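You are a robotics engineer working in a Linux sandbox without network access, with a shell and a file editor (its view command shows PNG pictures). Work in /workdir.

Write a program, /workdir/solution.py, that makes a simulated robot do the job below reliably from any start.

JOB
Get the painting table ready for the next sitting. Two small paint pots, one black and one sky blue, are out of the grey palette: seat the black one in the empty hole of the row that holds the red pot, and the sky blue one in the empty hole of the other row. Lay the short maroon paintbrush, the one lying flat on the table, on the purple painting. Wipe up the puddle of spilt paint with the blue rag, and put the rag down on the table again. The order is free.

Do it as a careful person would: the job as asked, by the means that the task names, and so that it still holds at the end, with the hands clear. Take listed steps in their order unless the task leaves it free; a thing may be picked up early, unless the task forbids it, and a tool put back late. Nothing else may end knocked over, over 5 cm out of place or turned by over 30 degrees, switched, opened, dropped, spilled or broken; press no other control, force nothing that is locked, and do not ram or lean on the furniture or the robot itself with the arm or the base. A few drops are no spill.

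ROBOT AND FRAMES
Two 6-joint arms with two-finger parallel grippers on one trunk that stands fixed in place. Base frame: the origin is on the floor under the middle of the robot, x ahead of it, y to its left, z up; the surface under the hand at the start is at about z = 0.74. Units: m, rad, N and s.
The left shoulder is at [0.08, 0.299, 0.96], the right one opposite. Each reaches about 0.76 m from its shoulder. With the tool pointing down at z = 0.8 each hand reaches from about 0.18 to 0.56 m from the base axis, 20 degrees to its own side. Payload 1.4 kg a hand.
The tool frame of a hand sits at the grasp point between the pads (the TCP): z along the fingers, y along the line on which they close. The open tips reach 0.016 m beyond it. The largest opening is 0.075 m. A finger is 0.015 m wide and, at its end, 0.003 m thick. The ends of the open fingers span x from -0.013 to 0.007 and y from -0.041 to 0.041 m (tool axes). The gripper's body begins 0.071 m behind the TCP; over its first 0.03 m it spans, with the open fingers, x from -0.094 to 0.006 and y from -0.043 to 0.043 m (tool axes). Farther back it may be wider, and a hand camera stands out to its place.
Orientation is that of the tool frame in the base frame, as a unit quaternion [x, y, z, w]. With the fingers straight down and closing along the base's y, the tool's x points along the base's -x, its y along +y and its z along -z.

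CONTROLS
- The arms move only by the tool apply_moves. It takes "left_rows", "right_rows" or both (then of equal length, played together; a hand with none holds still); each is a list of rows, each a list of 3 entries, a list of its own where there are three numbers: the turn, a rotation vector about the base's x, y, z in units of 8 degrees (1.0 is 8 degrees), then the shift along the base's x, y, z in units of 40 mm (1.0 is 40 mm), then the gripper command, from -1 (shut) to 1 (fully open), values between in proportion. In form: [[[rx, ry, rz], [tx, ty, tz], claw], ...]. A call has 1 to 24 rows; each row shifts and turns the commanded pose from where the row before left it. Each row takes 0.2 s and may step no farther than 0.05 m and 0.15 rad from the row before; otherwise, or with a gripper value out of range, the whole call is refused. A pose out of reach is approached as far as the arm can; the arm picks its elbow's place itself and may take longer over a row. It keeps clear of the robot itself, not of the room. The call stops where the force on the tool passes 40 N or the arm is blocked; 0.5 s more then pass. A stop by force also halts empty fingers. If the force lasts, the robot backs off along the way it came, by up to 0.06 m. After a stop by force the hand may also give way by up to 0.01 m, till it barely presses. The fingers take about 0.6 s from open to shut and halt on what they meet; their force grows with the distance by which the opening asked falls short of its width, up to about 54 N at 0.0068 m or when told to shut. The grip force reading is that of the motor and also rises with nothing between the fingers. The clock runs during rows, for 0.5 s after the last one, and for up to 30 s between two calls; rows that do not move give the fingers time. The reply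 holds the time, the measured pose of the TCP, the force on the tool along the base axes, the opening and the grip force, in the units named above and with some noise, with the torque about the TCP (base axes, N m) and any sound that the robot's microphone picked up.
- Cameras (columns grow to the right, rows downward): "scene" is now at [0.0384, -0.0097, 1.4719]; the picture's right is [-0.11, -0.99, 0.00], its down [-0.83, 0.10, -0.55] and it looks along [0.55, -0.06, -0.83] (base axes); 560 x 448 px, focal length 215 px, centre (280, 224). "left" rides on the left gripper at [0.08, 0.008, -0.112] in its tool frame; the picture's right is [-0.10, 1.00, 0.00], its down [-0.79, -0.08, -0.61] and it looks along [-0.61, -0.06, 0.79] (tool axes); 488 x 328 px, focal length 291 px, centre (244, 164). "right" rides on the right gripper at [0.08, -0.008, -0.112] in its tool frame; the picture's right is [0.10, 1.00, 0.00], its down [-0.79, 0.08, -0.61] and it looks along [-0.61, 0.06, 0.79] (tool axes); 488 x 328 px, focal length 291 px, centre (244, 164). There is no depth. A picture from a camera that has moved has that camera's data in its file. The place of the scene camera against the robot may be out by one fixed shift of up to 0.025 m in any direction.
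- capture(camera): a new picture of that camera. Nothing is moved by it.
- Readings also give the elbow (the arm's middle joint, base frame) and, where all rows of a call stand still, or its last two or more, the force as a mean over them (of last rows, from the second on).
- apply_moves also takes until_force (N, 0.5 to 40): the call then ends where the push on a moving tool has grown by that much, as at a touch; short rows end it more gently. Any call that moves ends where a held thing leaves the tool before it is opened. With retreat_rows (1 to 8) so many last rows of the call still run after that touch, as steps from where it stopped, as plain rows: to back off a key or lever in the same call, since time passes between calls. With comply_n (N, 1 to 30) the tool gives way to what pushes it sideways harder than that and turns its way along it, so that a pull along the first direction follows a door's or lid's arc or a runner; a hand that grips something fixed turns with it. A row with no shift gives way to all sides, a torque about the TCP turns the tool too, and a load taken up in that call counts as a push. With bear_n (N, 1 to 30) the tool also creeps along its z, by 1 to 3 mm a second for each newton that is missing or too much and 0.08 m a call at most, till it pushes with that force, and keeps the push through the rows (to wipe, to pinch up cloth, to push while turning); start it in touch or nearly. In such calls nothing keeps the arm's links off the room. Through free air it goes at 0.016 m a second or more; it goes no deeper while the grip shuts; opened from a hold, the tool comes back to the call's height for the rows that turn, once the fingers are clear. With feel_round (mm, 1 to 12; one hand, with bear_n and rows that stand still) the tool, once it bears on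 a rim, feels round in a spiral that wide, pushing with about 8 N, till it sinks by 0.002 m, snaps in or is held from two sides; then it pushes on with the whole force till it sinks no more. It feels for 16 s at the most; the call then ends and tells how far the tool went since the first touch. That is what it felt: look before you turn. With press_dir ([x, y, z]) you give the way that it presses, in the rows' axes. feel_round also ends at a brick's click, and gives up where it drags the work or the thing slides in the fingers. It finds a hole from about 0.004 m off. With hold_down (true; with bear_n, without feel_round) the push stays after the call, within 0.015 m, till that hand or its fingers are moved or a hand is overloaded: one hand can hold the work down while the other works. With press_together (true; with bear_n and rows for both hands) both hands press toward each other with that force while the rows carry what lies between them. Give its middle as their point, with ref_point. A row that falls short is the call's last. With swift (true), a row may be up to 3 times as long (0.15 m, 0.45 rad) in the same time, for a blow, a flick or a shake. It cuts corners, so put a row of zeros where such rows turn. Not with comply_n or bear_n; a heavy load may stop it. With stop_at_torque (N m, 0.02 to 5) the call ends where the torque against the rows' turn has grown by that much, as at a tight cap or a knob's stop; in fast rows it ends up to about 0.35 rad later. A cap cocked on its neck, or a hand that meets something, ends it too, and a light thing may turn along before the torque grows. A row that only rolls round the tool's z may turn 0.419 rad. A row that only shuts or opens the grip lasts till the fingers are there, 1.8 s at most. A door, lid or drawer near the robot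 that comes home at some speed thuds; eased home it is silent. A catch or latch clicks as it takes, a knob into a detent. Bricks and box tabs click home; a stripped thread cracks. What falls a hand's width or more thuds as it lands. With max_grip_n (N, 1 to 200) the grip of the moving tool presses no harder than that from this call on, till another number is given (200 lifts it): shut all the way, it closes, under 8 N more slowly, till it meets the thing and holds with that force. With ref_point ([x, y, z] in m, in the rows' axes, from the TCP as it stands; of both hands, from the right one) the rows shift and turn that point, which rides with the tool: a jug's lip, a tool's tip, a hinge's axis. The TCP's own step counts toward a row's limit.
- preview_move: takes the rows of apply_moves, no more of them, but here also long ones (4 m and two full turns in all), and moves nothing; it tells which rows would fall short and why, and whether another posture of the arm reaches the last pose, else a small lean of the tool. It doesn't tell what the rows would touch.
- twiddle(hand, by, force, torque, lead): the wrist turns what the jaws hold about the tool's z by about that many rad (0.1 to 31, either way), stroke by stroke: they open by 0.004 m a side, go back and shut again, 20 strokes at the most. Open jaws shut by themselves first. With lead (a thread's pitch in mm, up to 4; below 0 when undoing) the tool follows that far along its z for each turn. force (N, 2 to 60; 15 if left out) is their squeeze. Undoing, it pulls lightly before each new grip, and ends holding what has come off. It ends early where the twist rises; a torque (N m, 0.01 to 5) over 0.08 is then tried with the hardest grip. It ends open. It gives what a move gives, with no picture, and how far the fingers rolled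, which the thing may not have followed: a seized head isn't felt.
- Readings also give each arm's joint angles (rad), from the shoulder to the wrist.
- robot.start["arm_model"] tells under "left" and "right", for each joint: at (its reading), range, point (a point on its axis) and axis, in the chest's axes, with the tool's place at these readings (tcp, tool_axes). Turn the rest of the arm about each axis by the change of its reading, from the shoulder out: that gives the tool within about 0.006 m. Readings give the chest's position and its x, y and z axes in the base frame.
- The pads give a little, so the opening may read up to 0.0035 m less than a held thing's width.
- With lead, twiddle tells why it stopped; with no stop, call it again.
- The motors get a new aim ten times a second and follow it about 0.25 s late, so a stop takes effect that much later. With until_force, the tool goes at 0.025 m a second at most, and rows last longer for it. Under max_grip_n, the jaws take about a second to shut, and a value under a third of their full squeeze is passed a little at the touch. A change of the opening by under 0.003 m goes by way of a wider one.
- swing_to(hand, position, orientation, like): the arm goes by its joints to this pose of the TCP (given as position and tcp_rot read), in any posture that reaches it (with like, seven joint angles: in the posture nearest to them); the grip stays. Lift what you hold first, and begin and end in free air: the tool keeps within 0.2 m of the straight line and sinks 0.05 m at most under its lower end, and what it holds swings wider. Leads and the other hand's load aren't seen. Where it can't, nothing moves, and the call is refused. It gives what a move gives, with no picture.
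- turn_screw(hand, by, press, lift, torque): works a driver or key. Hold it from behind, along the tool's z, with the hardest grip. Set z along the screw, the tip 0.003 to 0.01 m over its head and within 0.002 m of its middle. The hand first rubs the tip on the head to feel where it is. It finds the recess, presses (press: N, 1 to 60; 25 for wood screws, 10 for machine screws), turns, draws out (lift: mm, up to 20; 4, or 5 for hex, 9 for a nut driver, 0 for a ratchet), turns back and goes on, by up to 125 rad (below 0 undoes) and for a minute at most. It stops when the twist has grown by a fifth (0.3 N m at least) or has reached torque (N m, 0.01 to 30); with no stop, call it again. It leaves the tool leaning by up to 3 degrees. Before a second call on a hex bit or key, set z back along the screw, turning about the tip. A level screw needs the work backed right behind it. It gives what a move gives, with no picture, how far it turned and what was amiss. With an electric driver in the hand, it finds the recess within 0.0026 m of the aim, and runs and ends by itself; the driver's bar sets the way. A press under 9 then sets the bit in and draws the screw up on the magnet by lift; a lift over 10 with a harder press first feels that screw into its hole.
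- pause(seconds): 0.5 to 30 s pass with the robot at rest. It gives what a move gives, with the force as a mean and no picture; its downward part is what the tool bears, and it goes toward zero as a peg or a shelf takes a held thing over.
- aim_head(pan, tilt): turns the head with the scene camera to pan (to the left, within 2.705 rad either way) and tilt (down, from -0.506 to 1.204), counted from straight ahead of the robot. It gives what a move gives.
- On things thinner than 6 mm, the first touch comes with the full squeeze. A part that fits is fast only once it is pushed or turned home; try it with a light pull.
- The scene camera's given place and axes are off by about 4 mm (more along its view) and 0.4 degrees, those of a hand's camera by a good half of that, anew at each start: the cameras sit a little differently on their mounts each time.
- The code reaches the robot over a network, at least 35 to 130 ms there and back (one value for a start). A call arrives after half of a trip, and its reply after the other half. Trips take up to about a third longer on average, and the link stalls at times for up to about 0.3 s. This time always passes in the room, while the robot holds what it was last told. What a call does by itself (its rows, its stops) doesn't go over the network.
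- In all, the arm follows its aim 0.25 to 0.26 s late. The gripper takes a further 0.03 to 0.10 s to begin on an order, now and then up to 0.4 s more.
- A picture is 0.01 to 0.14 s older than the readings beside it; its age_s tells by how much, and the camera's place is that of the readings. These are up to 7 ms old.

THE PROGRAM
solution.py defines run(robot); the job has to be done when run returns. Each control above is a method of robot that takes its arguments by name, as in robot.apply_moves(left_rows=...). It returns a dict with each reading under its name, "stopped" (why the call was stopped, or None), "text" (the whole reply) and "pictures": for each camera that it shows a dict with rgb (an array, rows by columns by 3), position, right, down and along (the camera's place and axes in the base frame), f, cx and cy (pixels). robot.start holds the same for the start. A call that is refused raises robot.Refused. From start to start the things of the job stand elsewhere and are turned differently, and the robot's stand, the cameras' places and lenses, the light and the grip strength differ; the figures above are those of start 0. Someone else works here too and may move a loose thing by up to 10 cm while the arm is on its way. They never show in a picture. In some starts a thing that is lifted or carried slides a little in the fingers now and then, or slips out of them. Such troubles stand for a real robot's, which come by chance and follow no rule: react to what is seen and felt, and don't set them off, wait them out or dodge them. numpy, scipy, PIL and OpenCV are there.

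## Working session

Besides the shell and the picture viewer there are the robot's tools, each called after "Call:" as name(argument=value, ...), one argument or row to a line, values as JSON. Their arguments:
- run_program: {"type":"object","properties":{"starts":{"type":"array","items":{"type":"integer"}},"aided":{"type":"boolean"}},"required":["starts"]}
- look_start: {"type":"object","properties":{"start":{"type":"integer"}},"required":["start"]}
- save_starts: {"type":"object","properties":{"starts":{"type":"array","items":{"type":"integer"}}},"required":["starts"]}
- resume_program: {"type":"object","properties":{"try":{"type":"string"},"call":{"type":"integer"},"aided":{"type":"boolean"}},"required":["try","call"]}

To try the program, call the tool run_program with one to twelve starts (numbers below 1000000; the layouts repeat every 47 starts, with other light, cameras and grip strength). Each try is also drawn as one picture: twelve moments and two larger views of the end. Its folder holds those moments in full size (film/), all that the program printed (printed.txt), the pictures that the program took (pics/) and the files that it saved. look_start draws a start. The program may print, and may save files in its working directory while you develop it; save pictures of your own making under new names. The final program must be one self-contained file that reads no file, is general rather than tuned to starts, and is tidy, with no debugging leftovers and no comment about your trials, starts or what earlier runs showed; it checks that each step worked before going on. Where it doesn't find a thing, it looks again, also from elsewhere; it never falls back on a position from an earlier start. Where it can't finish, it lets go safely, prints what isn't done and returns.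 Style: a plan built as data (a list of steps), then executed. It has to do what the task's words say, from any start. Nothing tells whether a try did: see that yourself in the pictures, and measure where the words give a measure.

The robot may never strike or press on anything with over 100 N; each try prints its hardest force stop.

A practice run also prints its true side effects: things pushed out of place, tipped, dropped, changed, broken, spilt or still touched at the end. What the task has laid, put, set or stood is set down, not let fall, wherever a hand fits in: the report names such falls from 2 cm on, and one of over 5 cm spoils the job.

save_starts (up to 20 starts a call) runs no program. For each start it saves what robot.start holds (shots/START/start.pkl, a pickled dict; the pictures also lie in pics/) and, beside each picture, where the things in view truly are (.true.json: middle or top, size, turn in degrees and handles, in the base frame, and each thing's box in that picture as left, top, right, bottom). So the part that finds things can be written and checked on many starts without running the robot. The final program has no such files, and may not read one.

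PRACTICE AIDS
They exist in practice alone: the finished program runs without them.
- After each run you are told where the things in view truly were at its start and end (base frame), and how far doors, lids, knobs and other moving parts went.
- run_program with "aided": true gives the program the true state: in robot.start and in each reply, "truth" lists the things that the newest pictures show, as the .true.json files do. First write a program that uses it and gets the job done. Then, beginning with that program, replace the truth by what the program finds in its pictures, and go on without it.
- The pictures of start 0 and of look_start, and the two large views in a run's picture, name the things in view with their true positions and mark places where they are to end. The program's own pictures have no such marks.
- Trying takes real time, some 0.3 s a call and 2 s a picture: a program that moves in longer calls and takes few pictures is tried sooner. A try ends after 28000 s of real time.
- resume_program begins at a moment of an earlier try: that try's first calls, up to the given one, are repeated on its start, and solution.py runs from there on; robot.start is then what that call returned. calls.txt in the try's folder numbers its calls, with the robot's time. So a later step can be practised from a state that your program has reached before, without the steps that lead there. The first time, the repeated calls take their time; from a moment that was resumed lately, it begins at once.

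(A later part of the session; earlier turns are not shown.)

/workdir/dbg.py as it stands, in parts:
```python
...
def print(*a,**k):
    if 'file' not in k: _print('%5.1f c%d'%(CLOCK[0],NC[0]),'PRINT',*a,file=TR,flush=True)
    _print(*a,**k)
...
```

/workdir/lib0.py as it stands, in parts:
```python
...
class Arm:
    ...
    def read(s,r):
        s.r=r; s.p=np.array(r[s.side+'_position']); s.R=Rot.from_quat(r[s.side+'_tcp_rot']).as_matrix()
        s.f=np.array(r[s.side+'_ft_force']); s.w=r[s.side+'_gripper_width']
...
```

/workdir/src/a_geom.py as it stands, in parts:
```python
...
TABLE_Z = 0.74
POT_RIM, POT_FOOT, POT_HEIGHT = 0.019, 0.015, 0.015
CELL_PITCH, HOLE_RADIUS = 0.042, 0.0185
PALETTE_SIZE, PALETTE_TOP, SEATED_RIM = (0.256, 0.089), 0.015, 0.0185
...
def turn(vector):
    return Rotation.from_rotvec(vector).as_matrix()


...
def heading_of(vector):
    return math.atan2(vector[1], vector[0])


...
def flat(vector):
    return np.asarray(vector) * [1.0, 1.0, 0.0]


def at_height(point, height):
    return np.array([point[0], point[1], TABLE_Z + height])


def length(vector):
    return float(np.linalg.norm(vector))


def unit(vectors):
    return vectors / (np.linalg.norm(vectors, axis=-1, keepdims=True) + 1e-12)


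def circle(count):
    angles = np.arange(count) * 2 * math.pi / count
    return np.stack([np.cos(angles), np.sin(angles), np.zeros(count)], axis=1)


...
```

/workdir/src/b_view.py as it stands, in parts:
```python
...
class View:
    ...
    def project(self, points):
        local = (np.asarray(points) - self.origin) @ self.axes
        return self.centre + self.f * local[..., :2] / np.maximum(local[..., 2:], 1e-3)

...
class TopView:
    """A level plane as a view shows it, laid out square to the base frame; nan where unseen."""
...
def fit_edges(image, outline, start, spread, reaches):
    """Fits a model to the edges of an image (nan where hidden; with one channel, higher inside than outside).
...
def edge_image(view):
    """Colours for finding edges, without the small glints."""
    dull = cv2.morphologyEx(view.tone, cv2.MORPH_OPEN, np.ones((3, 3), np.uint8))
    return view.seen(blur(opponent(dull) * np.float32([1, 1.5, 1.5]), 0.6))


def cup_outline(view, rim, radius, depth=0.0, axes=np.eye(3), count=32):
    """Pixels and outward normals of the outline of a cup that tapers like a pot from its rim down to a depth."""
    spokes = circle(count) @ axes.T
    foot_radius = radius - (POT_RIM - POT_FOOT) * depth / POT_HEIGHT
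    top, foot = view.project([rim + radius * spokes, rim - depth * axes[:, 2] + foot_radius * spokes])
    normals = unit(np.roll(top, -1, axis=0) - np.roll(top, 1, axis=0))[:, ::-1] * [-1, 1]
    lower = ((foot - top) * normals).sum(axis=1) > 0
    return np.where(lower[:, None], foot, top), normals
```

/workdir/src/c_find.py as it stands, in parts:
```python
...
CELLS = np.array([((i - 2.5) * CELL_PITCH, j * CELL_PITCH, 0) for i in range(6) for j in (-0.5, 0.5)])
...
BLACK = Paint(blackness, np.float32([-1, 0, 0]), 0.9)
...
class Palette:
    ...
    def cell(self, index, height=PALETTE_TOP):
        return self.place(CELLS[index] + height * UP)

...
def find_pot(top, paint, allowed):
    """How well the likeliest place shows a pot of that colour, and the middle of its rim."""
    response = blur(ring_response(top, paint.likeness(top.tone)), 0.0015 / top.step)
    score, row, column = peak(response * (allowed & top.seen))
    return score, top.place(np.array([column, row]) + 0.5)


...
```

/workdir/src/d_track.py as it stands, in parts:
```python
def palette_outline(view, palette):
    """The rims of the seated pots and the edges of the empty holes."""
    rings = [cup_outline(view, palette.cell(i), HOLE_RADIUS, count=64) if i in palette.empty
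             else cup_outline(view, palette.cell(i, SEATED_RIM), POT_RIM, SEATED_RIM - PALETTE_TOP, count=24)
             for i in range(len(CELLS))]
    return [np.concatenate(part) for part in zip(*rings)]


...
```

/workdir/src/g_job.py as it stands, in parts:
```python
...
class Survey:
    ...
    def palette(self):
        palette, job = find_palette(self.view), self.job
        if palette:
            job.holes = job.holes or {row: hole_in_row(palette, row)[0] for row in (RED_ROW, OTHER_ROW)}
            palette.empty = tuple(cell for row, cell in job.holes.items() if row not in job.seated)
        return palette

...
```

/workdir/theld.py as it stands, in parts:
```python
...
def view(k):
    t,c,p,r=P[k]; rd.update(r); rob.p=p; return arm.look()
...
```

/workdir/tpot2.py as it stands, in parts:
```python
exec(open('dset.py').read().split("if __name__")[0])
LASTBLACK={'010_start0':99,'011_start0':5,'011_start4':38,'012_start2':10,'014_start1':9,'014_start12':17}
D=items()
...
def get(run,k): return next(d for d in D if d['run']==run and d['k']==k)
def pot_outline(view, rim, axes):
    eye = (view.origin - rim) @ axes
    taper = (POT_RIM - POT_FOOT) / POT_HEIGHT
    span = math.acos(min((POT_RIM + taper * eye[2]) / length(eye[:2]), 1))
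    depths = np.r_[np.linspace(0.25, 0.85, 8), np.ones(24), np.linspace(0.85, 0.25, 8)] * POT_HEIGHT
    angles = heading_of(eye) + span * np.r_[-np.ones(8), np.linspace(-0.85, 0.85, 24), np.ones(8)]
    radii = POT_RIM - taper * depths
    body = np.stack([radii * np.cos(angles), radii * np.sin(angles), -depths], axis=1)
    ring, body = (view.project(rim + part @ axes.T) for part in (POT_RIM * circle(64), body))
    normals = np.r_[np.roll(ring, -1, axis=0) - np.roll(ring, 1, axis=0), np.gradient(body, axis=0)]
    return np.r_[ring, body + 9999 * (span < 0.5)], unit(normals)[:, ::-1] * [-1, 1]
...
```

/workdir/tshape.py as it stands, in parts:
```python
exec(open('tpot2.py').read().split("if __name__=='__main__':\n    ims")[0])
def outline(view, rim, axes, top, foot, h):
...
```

View /workdir/tmp/a.png

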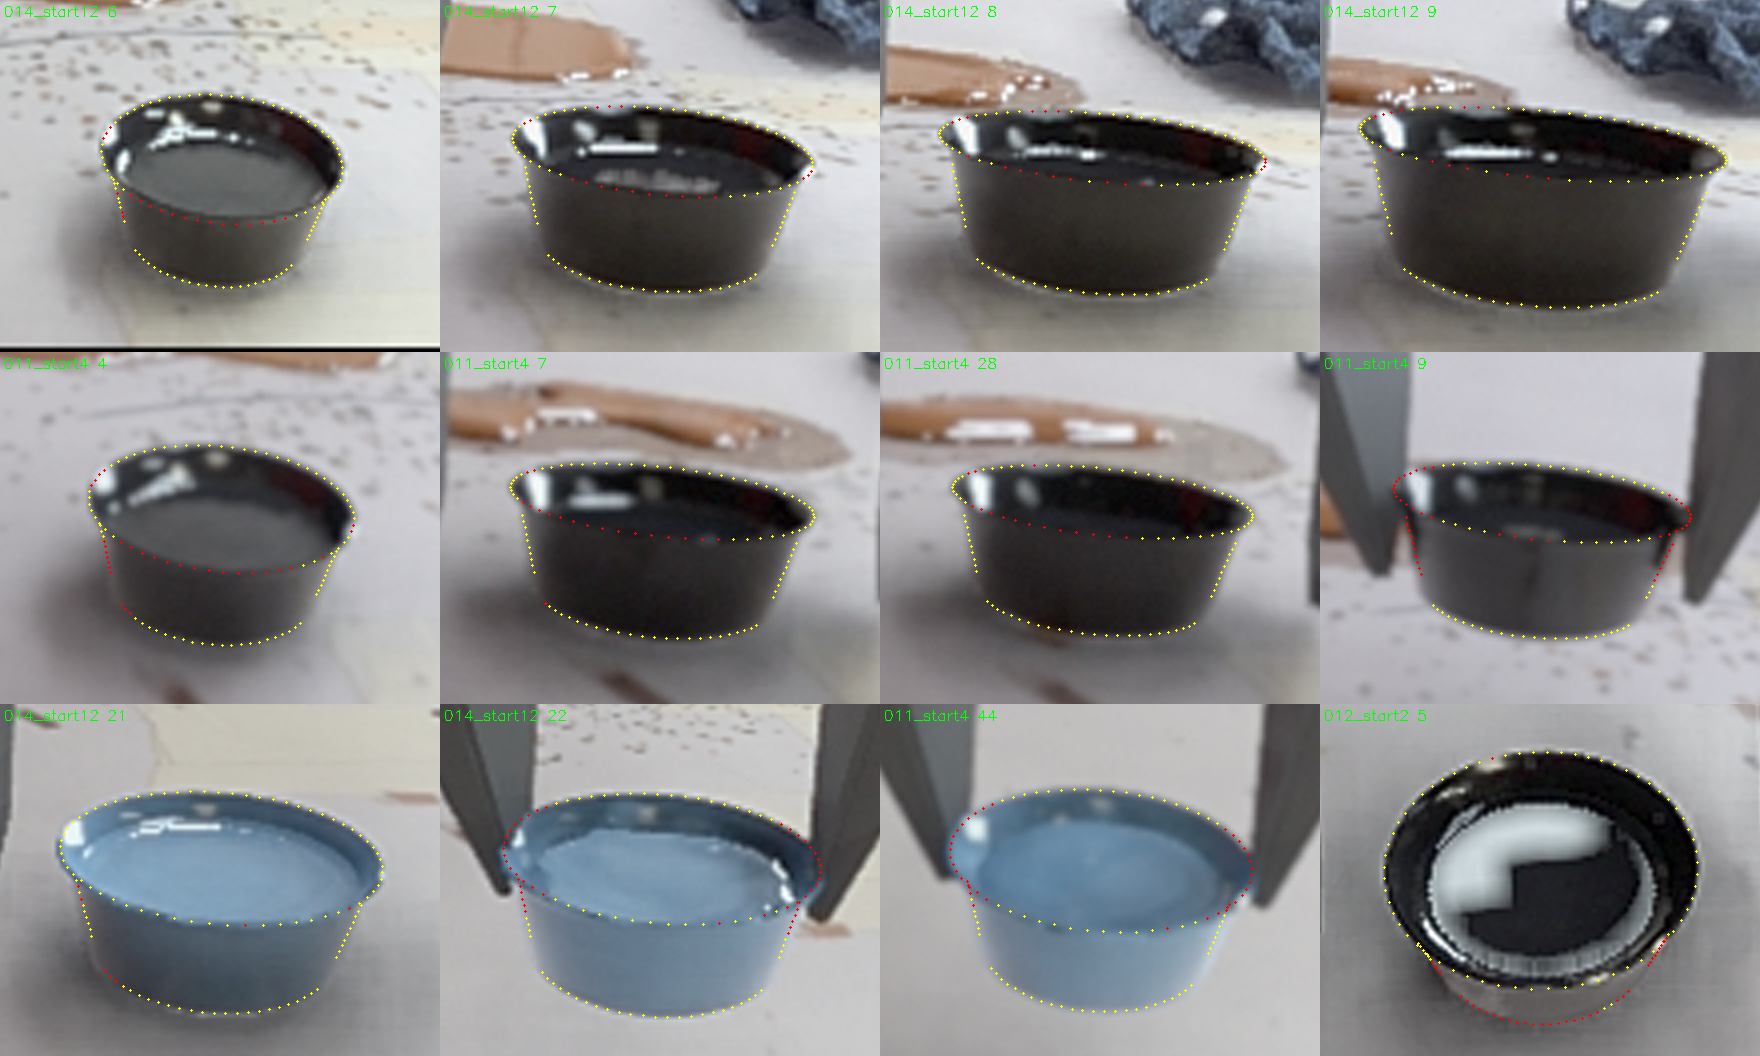

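```bash
cd /workdir && cp -r src src_old2 && python - <<'E'
import re
def sub(f,a,b):
    s=open(f).read(); assert s.count(a)==1,(f,a,s.count(a)); open(f,'w').write(s.replace(a,b))
sub('src/a_geom.py','POT_RIM, POT_FOOT, POT_HEIGHT = 0.019, 0.015, 0.015','POT_RIM, POT_WALL, POT_FOOT, POT_HEIGHT = 0.019, 0.0182, 0.0144, 0.0135')
s=open('src/b_view.py').read()
i=s.index('def cup_outline')
s=s[:i]+'''def best_fit(fits):
    """Of several results of fit_edges, the one that explains the picture best."""
    return max(fits, key=lambda fit: fit[2].sum() - 0.4 * fit[1].sum())


def ring_outline(view, middle, radius, count, axes=np.eye(3)):
    """Pixels and outward normals of a circle."""
    pixels = view.project(middle + radius * circle(count) @ axes.T)
    return pixels, unit(np.roll(pixels, -1, axis=0) - np.roll(pixels, 1, axis=0))[:, ::-1] * [-1, 1]


def seated_outline(view, rim):
    """The outline of a seated pot: its rim, and on the near side the line where its wall meets the palette."""
    top, normals = ring_outline(view, rim, POT_RIM, 24)
    low, _ = ring_outline(view, at_height(rim, PALETTE_TOP), POT_WALL, 24)
    return np.where(((low - top) * normals).sum(axis=1, keepdims=True) > 0, low, top), normals


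def pot_outline(view, rim, axes, floor=-math.inf):
    """The whole rim of a pot, and the outline of as much of its wall as faces the camera and is above a floor."""
    eye, taper = (view.origin - rim) @ axes, (POT_WALL - POT_FOOT) / POT_HEIGHT
    span = math.acos(np.clip((POT_WALL + taper * eye[2]) / length(eye[:2]), -1, 1))
    angles = heading_of(eye) + span * np.r_[-np.ones(8), np.linspace(-0.8, 0.8, 24), np.ones(8)]
    spokes = np.stack([np.cos(angles), np.sin(angles)], axis=1) @ axes[:, :2].T
    depths = np.clip(rim[2] + POT_WALL * spokes[:, 2] - floor, 0.002, POT_HEIGHT)
    depths *= np.r_[np.linspace(0.3, 0.8, 8), np.ones(24), np.linspace(0.8, 0.3, 8)]
    wall = view.project(rim + (POT_WALL - taper * depths)[:, None] * spokes - depths[:, None] * axes[:, 2])
    normals = np.concatenate([np.gradient(part, axis=0) for part in np.split(wall, (8, 32))])
    ring, ring_normals = ring_outline(view, rim, POT_RIM, 64, axes)
    shows = span > 0.5
    return np.r_[ring, wall if shows else wall + 1e4], np.r_[ring_normals, unit(normals)[:, ::-1] * [-1, 1]]
'''
open('src/b_view.py','w').write(s)
s=open('src/d_track.py').read()
s=s.replace('''    rings = [cup_outline(view, palette.cell(i), HOLE_RADIUS, count=64) if i in palette.empty
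             else cup_outline(view, palette.cell(i, SEATED_RIM), POT_RIM, SEATED_RIM - PALETTE_TOP, count=24)
             for i in range(len(CELLS))]''','''    rings = [ring_outline(view, palette.cell(i), HOLE_RADIUS, 64) if i in palette.empty
             else seated_outline(view, palette.cell(i, SEATED_RIM)) for i in range(len(CELLS))]''')
open('src/d_track.py','w').write(s)
E
cat > tpot3.py <<'E'
exec(open('tpot2.py').read().split("def pot_outline")[0])
rng=np.random.default_rng(0)
def fit_table(view,paint,near,reach):
    top = TopView(view, near, reach + 0.035, 0.0015, near[2] - TABLE_Z)
    score, rim = find_pot(top, paint, top.near(near, reach))
    image = edge_image(view) @ paint.contrast
    radius = view.f * POT_RIM / length(rim - view.origin)
    away = unit(flat(rim - view.origin))
    guesses = [near] + [rim + d * away for d in (0, 0.012, 0.024)]
    fits=[fit_edges(image, lambda v: pot_outline(view, v[:3], turn([*v[3:], 0])), np.r_[g, 0, 0], np.repeat([0.01, 0.05], (3, 2)), np.geomspace(max(0.3 * radius, 4), 2, 7)) for g in guesses]
    x,s,on=best_fit(fits)
    return score,x,s,on
if sys.argv[1]=='table':
  for d in D:
    if d['kind']!='table': continue
    v=d['view']; ref=d['near'] if not (d['run']=='014_start12' and d['k'] in(3,4,8,9)) else np.array([.5055,.007,.747])
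    X=[];C=[]; t0=time.time()
    for i in range(8):
        near=ref+rng.uniform(-1,1,3)*[.012,.012,.007]
        sc,x,s,on=fit_table(v,d['paint'],near,.025); X.append(x); C.append((sc,s.sum(),on.sum()))
    X=np.array(X); m=np.median(X,0); C=np.array(C)
    print(d['run'],d['k'],'BK' if d['paint'] is BLACK else 'bl',m[:3]*1e3,np.degrees(m[3:]),'dev %.1f'%(np.linalg.norm(X[:,:3]-m[:3],axis=1).max()*1e3),'sc %.2f'%C[:,0].min(),'%d/%d'%(C[:,2].min(),C[:,1].max()),'%.2fs'%((time.time()-t0)/8))
E
python tpot3.py table
```

```text
010_start0 3 BK [271.4 285.7 753.3] [1.8 1.5] dev 0.4 sc 1.22 85/104 0.25s
010_start0 4 BK [272.4 283.6 751.1] [1.3 0.9] dev 0.3 sc 1.13 83/104 0.22s
010_start0 5 BK [272.6 281.6 752.3] [1.5 0.9] dev 0.4 sc 1.08 76/104 0.25s
010_start0 6 BK [272.7 281.3 752.4] [1.8 0.6] dev 0.1 sc 1.02 78/104 0.25s
010_start0 20 BK [261.9 279.7 753.1] [2.  1.2] dev 0.5 sc 1.23 85/104 0.24s
010_start0 21 BK [262.5 278.4 752.3] [1.7 1.1] dev 0.2 sc 1.15 83/104 0.27s
010_start0 22 BK [262.8 279.3 753.1] [1.9 1.1] dev 0.2 sc 1.10 83/104 0.25s
010_start0 23 BK [262.7 277.7 753.2] [1.8 1. ] dev 0.1 sc 1.05 80/104 0.26s
011_start0 3 BK [270.9 285.7 754. ] [1.9 1.7] dev 0.3 sc 1.22 91/104 0.24s
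011_start0 5 BK [271.  284.8 754.1] [1.9 1.8] dev 0.4 sc 1.22 85/104 0.27s
011_start0 7 bl [368.1 283.7 752.4] [0.9 1.1] dev 1.3 sc 1.27 77/104 0.26s
011_start0 8 bl [367.9 283.4 753.5] [1.6 1.7] dev 0.7 sc 1.27 76/104 0.27s
011_start0 9 bl [368.5 281.8 753.4] [1.3 1.8] dev 0.4 sc 1.29 77/104 0.26s
011_start0 10 bl [368.9 280.2 753.2] [1.3 1.5] dev 0.2 sc 1.13 76/104 0.25s
011_start0 14 bl [365.7 283.8 752.6] [1.4 1.4] dev 0.7 sc 1.26 75/104 0.26s
011_start0 15 bl [365.9 284.1 754. ] [1.4 2.1] dev 0.2 sc 1.28 75/104 0.26s
011_start0 16 bl [366.9 282.6 752.9] [1.5 1.4] dev 0.2 sc 1.28 76/104 0.26s
011_start0 17 bl [367.2 280.8 752.9] [1.8 1.5] dev 0.1 sc 1.17 74/104 0.24s
011_start0 18 bl [367.7 280.8 752.8] [1.8 1.9] dev 0.2 sc 1.10 72/104 0.24s
011_start4 3 BK [480.   42.1 760.3] [ 2.5 -0.4] dev 1.6 sc 1.09 76/104 0.21s
011_start4 4 BK [477.4  41.4 760.4] [2.5 0. ] dev 0.9 sc 1.12 74/104 0.22s
011_start4 5 BK [476.6  41.9 760.9] [2.  0.1] dev 0.5 sc 0.40 77/104 0.26s
011_start4 6 BK [475.2  40.1 761.1] [2.6 0.5] dev 0.6 sc 0.46 86/104 0.25s
011_start4 7 BK [475.8  39.8 761.8] [2.4 0.4] dev 0.6 sc 0.75 87/104 0.26s
011_start4 8 BK [476.2  39.3 761.8] [2.4 0.8] dev 0.3 sc 1.05 85/104 0.27s
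011_start4 24 BK [482.8  45.6 760.2] [ 2.6 -0.3] dev 2.1 sc 1.15 75/104 0.25s
011_start4 25 BK [480.6  45.9 759.8] [ 3.  -0.4] dev 2.2 sc 1.15 78/104 0.25s
011_start4 26 BK [479.6  44.2 761.1] [2.3 0.1] dev 0.6 sc 1.18 78/104 0.30s
011_start4 27 BK [478.6  42.8 761.2] [2.7 0.6] dev 0.3 sc 0.74 87/104 0.25s
011_start4 28 BK [480.2  41.5 762.3] [2.5 0.1] dev 0.3 sc 0.23 85/104 0.22s
011_start4 29 BK [481.2  41.2 762.2] [2.3 0.4] dev 0.5 sc 0.37 80/104 0.24s
011_start4 40 bl [355.1  67.9 759.6] [ 2.6 -0.4] dev 0.9 sc 1.29 78/104 0.27s
011_start4 41 bl [353.   67.6 759.7] [2.9 0.1] dev 0.5 sc 1.29 78/104 0.25s
011_start4 42 bl [353.   66.8 759.8] [2.8 0.1] dev 0.4 sc 1.29 79/104 0.25s
011_start4 43 bl [353.   66.1 759.4] [3.3 0.9] dev 0.7 sc 1.28 77/104 0.24s
011_start4 61 bl [355.8  69.9 760.2] [ 2.6 -0.7] dev 0.6 sc 1.29 76/104 0.26s
011_start4 62 bl [354.3  70.  759.9] [ 2.8 -0. ] dev 0.4 sc 1.29 73/104 0.25s
011_start4 63 bl [354.3  69.5 759.2] [2.9 0.2] dev 0.5 sc 1.29 77/104 0.26s
011_start4 64 bl [354.1  69.7 759.1] [3.3 0.7] dev 0.4 sc 1.22 80/104 0.28s
012_start2 3 BK [252.1 329.2 756.4] [-0.9 -0.8] dev 0.2 sc 1.10 77/104 0.25s
012_start2 4 BK [251.2 330.9 755.2] [ 0.  -1.3] dev 0.1 sc 1.08 73/104 0.24s
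012_start2 5 BK [250.3 330.8 755.3] [-0.7 -1.2] dev 0.2 sc 1.07 68/104 0.25s
012_start2 12 bl [338.2  85.6 756.2] [-2. -1.] dev 0.3 sc 1.27 78/104 0.25s
012_start2 13 bl [336.4  85.5 756.7] [-0.8 -0. ] dev 0.1 sc 1.27 79/104 0.27s
012_start2 14 bl [336.1  85.8 755.8] [-2.2  0.2] dev 0.2 sc 1.10 77/104 0.24s
014_start1 3 BK [195.4 380.1 748.2] [ 0.2 -0.2] dev 0.2 sc 1.12 60/64 0.24s
014_start1 4 BK [195.1 380.  748.5] [0.4 0. ] dev 0.1 sc 1.12 61/64 0.25s
014_start1 6 BK [195.2 379.9 748.3] [ 0.1 -0.2] dev 0.2 sc 1.12 61/64 0.21s
014_start1 7 BK [195.  379.9 748.4] [0.1 0.1] dev 0.2 sc 1.13 59/64 0.21s
014_start1 9 BK [195.4 379.7 747.8] [ 0.4 -0.1] dev 0.3 sc 1.14 61/64 0.24s
014_start1 11 bl [307.7 201.2 755.2] [ 0.1 -2.5] dev 0.5 sc 1.25 88/104 0.23s
014_start1 12 bl [304.6 201.5 756.5] [-0.1  0.3] dev 1.1 sc 1.28 68/104 0.22s
014_start1 13 bl [304.5 199.8 755.2] [ 0.2 -0.6] dev 0.5 sc 1.24 56/104 0.24s
014_start1 20 bl [312.1 204.1 755.2] [ 0.3 -2.7] dev 0.3 sc 1.23 88/104 0.25s
014_start1 21 bl [310.3 202.6 754.4] [ 0.8 -2.2] dev 0.5 sc 1.28 68/104 0.27s
014_start1 22 bl [309.6 200.7 753.1] [-0.9 -0.1] dev 0.5 sc 1.25 69/104 0.25s
014_start1 23 bl [308.6 200.4 754.1] [-0.4 -0.2] dev 1.7 sc 1.05 60/104 0.20s
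014_start1 29 bl [314.9 204.2 755.4] [ 0.3 -2.7] dev 0.7 sc 1.23 79/104 0.23s
014_start1 30 bl [312.4 204.  756.1] [ 0.1 -0.6] dev 1.6 sc 1.29 66/104 0.19s
014_start1 31 bl [311.8 202.6 755.5] [ 0.8 -1. ] dev 0.2 sc 1.26 62/104 0.19s
014_start1 32 bl [312.2 201.2 753.5] [-1.1  0.7] dev 1.8 sc 1.19 57/104 0.20s
014_start12 3 BK [506.6   6.8 744.5] [0.2 1.5] dev 0.9 sc 1.13 84/104 0.25s
014_start12 4 BK [506.4   7.5 745.7] [-0.9  2.1] dev 1.0 sc 1.19 83/104 0.25s
014_start12 6 BK [506.9   7.1 744.4] [0.1 1.3] dev 1.3 sc 1.11 80/104 0.24s
014_start12 7 BK [506.5   7.6 746.8] [-0.6  1.8] dev 0.5 sc 1.06 86/104 0.24s
014_start12 8 BK [506.3   8.2 747.6] [-0.7  1.7] dev 11.1 sc 0.93 64/104 0.27s
014_start12 9 BK [506.5   6.8 748.2] [-0.5  1.9] dev 0.2 sc 0.87 81/104 0.26s
014_start12 19 bl [405.3 -73.8 747.5] [-0.2  1.9] dev 0.4 sc 1.29 70/104 0.25s
014_start12 20 bl [408.1 -74.1 748.1] [-0.2  2. ] dev 0.8 sc 1.28 76/104 0.26s
014_start12 21 bl [408.3 -73.7 748.5] [-0.   1.9] dev 0.7 sc 1.13 71/104 0.25s
```

```bash
cd /workdir && cat > tpot3.py <<'E'
exec(open('tpot2.py').read().split("def pot_outline")[0])
rng=np.random.default_rng(0)
def fit_table(view,paint,near,reach,mode):
    top = TopView(view, near, reach + 0.035, 0.0015, near[2] - TABLE_Z)
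    score, rim = find_pot(top, paint, top.near(near, reach))
    image = edge_image(view) if mode==0 else edge_image(view) @ (paint.contrast if paint is BLACK else np.float32([-.4,-.4,-.6]))
    radius = view.f * POT_RIM / length(rim - view.origin)
    away = unit(flat(rim - view.origin))
    guesses = [near] + [rim + d * away for d in (-0.01, 0, 0.01, 0.02)]
    fits=[fit_edges(image, lambda v: pot_outline(view, v[:3], turn([*v[3:], 0])), np.r_[g, 0, 0], np.repeat([0.01, 0.05], (3, 2)), np.geomspace(max(0.3 * radius, 4), 2, 7)) for g in guesses]
    x,s,on=best_fit(fits)
    return score,x,s,on
for d in D:
    if d['kind']!='table' or (d['run']<'014' and d['k']%3): continue
    v=d['view']; ref=d['near'] if not (d['run']=='014_start12' and d['k'] in(3,4,8,9)) else np.array([.5055,.007,.747])
    print('%-11s %2d'%(d['run'],d['k']),'BK' if d['paint'] is BLACK else 'bl',end=' ')
    for mode in (0,1):
        X=[];C=[]
        for i in range(6):
            near=ref+rng.uniform(-1,1,3)*[.012,.012,.007]
            sc,x,s,on=fit_table(v,d['paint'],near,.025,mode); X.append(x); C.append((sc,s.sum(),on.sum()))
        X=np.array(X); m=np.median(X,0); C=np.array(C)
        print('|',m[:3]*1e3,np.degrees(m[3:]),'dev %.1f'%(np.linalg.norm(X[:,:3]-m[:3],axis=1).max()*1e3),'%d/%d'%(C[:,2].min(),C[:,1].max()),end=' ')
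    print()
E
python tpot3.py
```

```text
010_start0   3 BK | [271.4 285.7 753.3] [1.8 1.5] dev 0.5 87/104 | [271.4 285.6 753.2] [1.8 1.4] dev 0.4 88/104 
010_start0   6 BK | [272.6 281.4 752.5] [1.8 0.7] dev 0.1 83/104 | [272.7 281.3 752.4] [1.8 0.6] dev 0.1 78/104 
010_start0  21 BK | [262.5 278.4 752.4] [1.7 1. ] dev 0.2 90/104 | [262.5 278.4 752.3] [1.7 1. ] dev 0.2 83/104 
011_start0   3 BK | [270.9 285.7 753.9] [1.9 1.6] dev 0.6 91/104 | [270.9 285.7 754. ] [1.9 1.7] dev 0.4 91/104 
011_start0   9 bl | [368.7 281.7 753.3] [1.2 2.2] dev 0.1 97/104 | [368.5 281.7 753.2] [1.1 1.1] dev 0.2 73/104 
011_start0  15 bl | [366.2 284.1 753.5] [1.2 1.9] dev 0.2 84/104 | [365.6 284.1 754.3] [1.6 2.1] dev 0.4 74/104 
011_start0  18 bl | [366.8 281.  753.8] [1.6 2.7] dev 0.1 95/104 | [367.  280.9 753.5] [1.4 1.9] dev 0.3 69/104 
011_start4   3 BK | [479.2  41.4 761. ] [2.3 0.2] dev 0.4 89/104 | [479.2  41.4 760.9] [2.3 0.1] dev 1.5 75/104 
011_start4   6 BK | [475.4  40.3 761. ] [2.8 0.2] dev 1.0 95/104 | [475.2  40.1 761.2] [2.6 0.6] dev 0.4 86/104 
011_start4  24 BK | [482.3  45.2 760.7] [2.3 0.2] dev 0.9 86/104 | [482.3  45.2 760.6] [ 2.5 -0.1] dev 0.7 74/104 
011_start4  27 BK | [478.6  42.8 761.1] [2.8 0.3] dev 13.4 26/104 | [478.6  42.8 761.2] [2.8 0.6] dev 0.1 87/104 
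011_start4  42 bl | [353.8  68.1 758.8] [ 3.2 -0.3] dev 0.1 89/104 | [352.8  66.9 759.8] [2.3 0.1] dev 0.3 85/104 
011_start4  63 bl | [355.1  70.6 758.3] [ 3.3 -0.2] dev 0.6 84/104 | [354.3  69.8 759.1] [2.5 0.2] dev 0.3 82/104 
012_start2   3 BK | [257.7 342.3 738.5] [-2.7 -0.1] dev 1.2 78/104 | [252.1 329.2 756.4] [-1.  -0.8] dev 0.1 78/104 
012_start2  12 bl | [338.4  85.4 755.8] [-2.1 -0.5] dev 0.4 76/104 | [337.7  85.9 756.9] [-1.8 -1.5] dev 0.3 81/104 
014_start1   3 BK | [195.4 380.1 748.3] [ 0.2 -0.1] dev 0.1 60/64 | [195.4 380.1 748.2] [ 0.1 -0.2] dev 0.1 60/64 
014_start1   4 BK | [195.1 380.  748.5] [0.4 0.1] dev 0.2 61/64 | [195.1 380.  748.6] [0.4 0.1] dev 0.2 61/64 
014_start1   6 BK | [195.2 379.9 748.2] [ 0.1 -0.2] dev 0.2 62/64 | [195.2 379.9 748.2] [ 0.1 -0.2] dev 0.3 61/64 
014_start1   7 BK | [195.  379.9 748.3] [0.3 0.1] dev 0.1 61/64 | [195.  379.9 748.4] [ 0.1 -0. ] dev 0.1 60/64 
014_start1   9 BK | [195.4 379.7 747.9] [ 0.2 -0.1] dev 0.2 61/64 | [195.4 379.7 747.8] [ 0.3 -0.1] dev 0.1 61/64 
014_start1  11 bl | [308.6 200.6 752.9] [-0.9 -1.8] dev 0.3 87/104 | [307.5 201.2 755.1] [-0.2 -1.9] dev 0.4 85/104 
014_start1  12 bl | [306.6 199.7 752.7] [-0.2 -1.1] dev 0.5 70/104 | [305.1 200.8 755.2] [-0.1 -0.5] dev 0.9 67/104 
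014_start1  13 bl | [305.  199.2 754.3] [-0.1 -0.3] dev 0.1 86/104 | [304.7 199.4 754.6] [ 0.3 -1. ] dev 0.0 67/104 
014_start1  20 bl | [312.8 203.6 753. ] [-0.6 -2.2] dev 0.3 89/104 | [312.1 204.  754.7] [ 0.3 -1.6] dev 0.2 78/104 
014_start1  21 bl | [311.1 201.9 752.4] [-0.4 -1.9] dev 0.2 75/104 | [310.1 202.4 754.1] [ 0.8 -1.2] dev 0.1 73/104 
014_start1  22 bl | [309.2 200.9 754.1] [-0.1 -0.9] dev 0.2 93/104 | [308.9 201.1 754.4] [-0.  -0.7] dev 0.4 78/104 
014_start1  23 bl | [308.6 200.3 754.3] [-0.6 -0.8] dev 0.2 94/104 | [308.5 200.3 754.5] [-0.1 -1.4] dev 0.3 76/104 
014_start1  29 bl | [315.6 203.7 753.4] [-0.4 -2. ] dev 0.5 81/104 | [315.  204.  754.7] [ 0.3 -1.8] dev 0.5 75/104 
014_start1  30 bl | [313.7 202.9 753.5] [-0.1 -1.1] dev 0.2 64/104 | [313.  203.3 754.8] [ 0.5 -0.9] dev 0.3 65/104 
014_start1  31 bl | [312.6 202.  753.9] [-0.4 -0.9] dev 0.2 88/104 | [312.1 202.1 754.6] [ 0.5 -0.7] dev 0.3 72/104 
014_start1  32 bl | [312.  201.3 754.2] [-0.3 -0.5] dev 0.1 95/104 | [311.8 201.4 754.5] [ 0.  -0.7] dev 0.1 77/104 
014_start12  3 BK | [505.6   6.1 745.4] [-0.7  2.7] dev 0.6 94/104 | [506.7   6.9 744.4] [0.2 1.5] dev 0.7 83/104 
014_start12  4 BK | [506.4   7.5 745.7] [-0.9  2.1] dev 0.6 95/104 | [506.7   7.7 745.5] [-0.8  1.9] dev 0.9 84/104 
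014_start12  6 BK | [505.2   6.  745.8] [-0.6  2.7] dev 1.4 94/104 | [507.1   7.2 744.2] [0.3 1.3] dev 1.4 81/104 
014_start12  7 BK | [506.2   7.4 746.9] [-0.9  2.2] dev 0.2 99/104 | [506.4   7.6 746.8] [-0.6  1.9] dev 0.6 86/104 
014_start12  8 BK | [506.    7.9 747.7] [-0.4  1.9] dev 14.1 57/104 | [506.3   8.2 747.6] [-0.6  1.7] dev 0.6 81/104 
014_start12  9 BK | [506.6   6.8 748.3] [-0.3  2. ] dev 0.2 90/104 | [517.1  15.1 738.2] [0.6 0.8] dev 16.8 30/104 
014_start12 19 bl | [405.6 -73.6 747.1] [0.2 2.1] dev 0.3 86/104 | [405.  -73.8 747.6] [-0.7  1.8] dev 0.3 74/104 
014_start12 20 bl | [408.4 -73.8 747.8] [-0.1  2.2] dev 0.5 92/104 | [408.2 -73.9 747.7] [0.  1.2] dev 0.1 81/104 
014_start12 21 bl | [408.9 -73.2 748.2] [-0.2  2. ] dev 0.3 99/104 | [410.5 -72.3 747. ] [0.6 0.6] dev 3.2 73/104 
```

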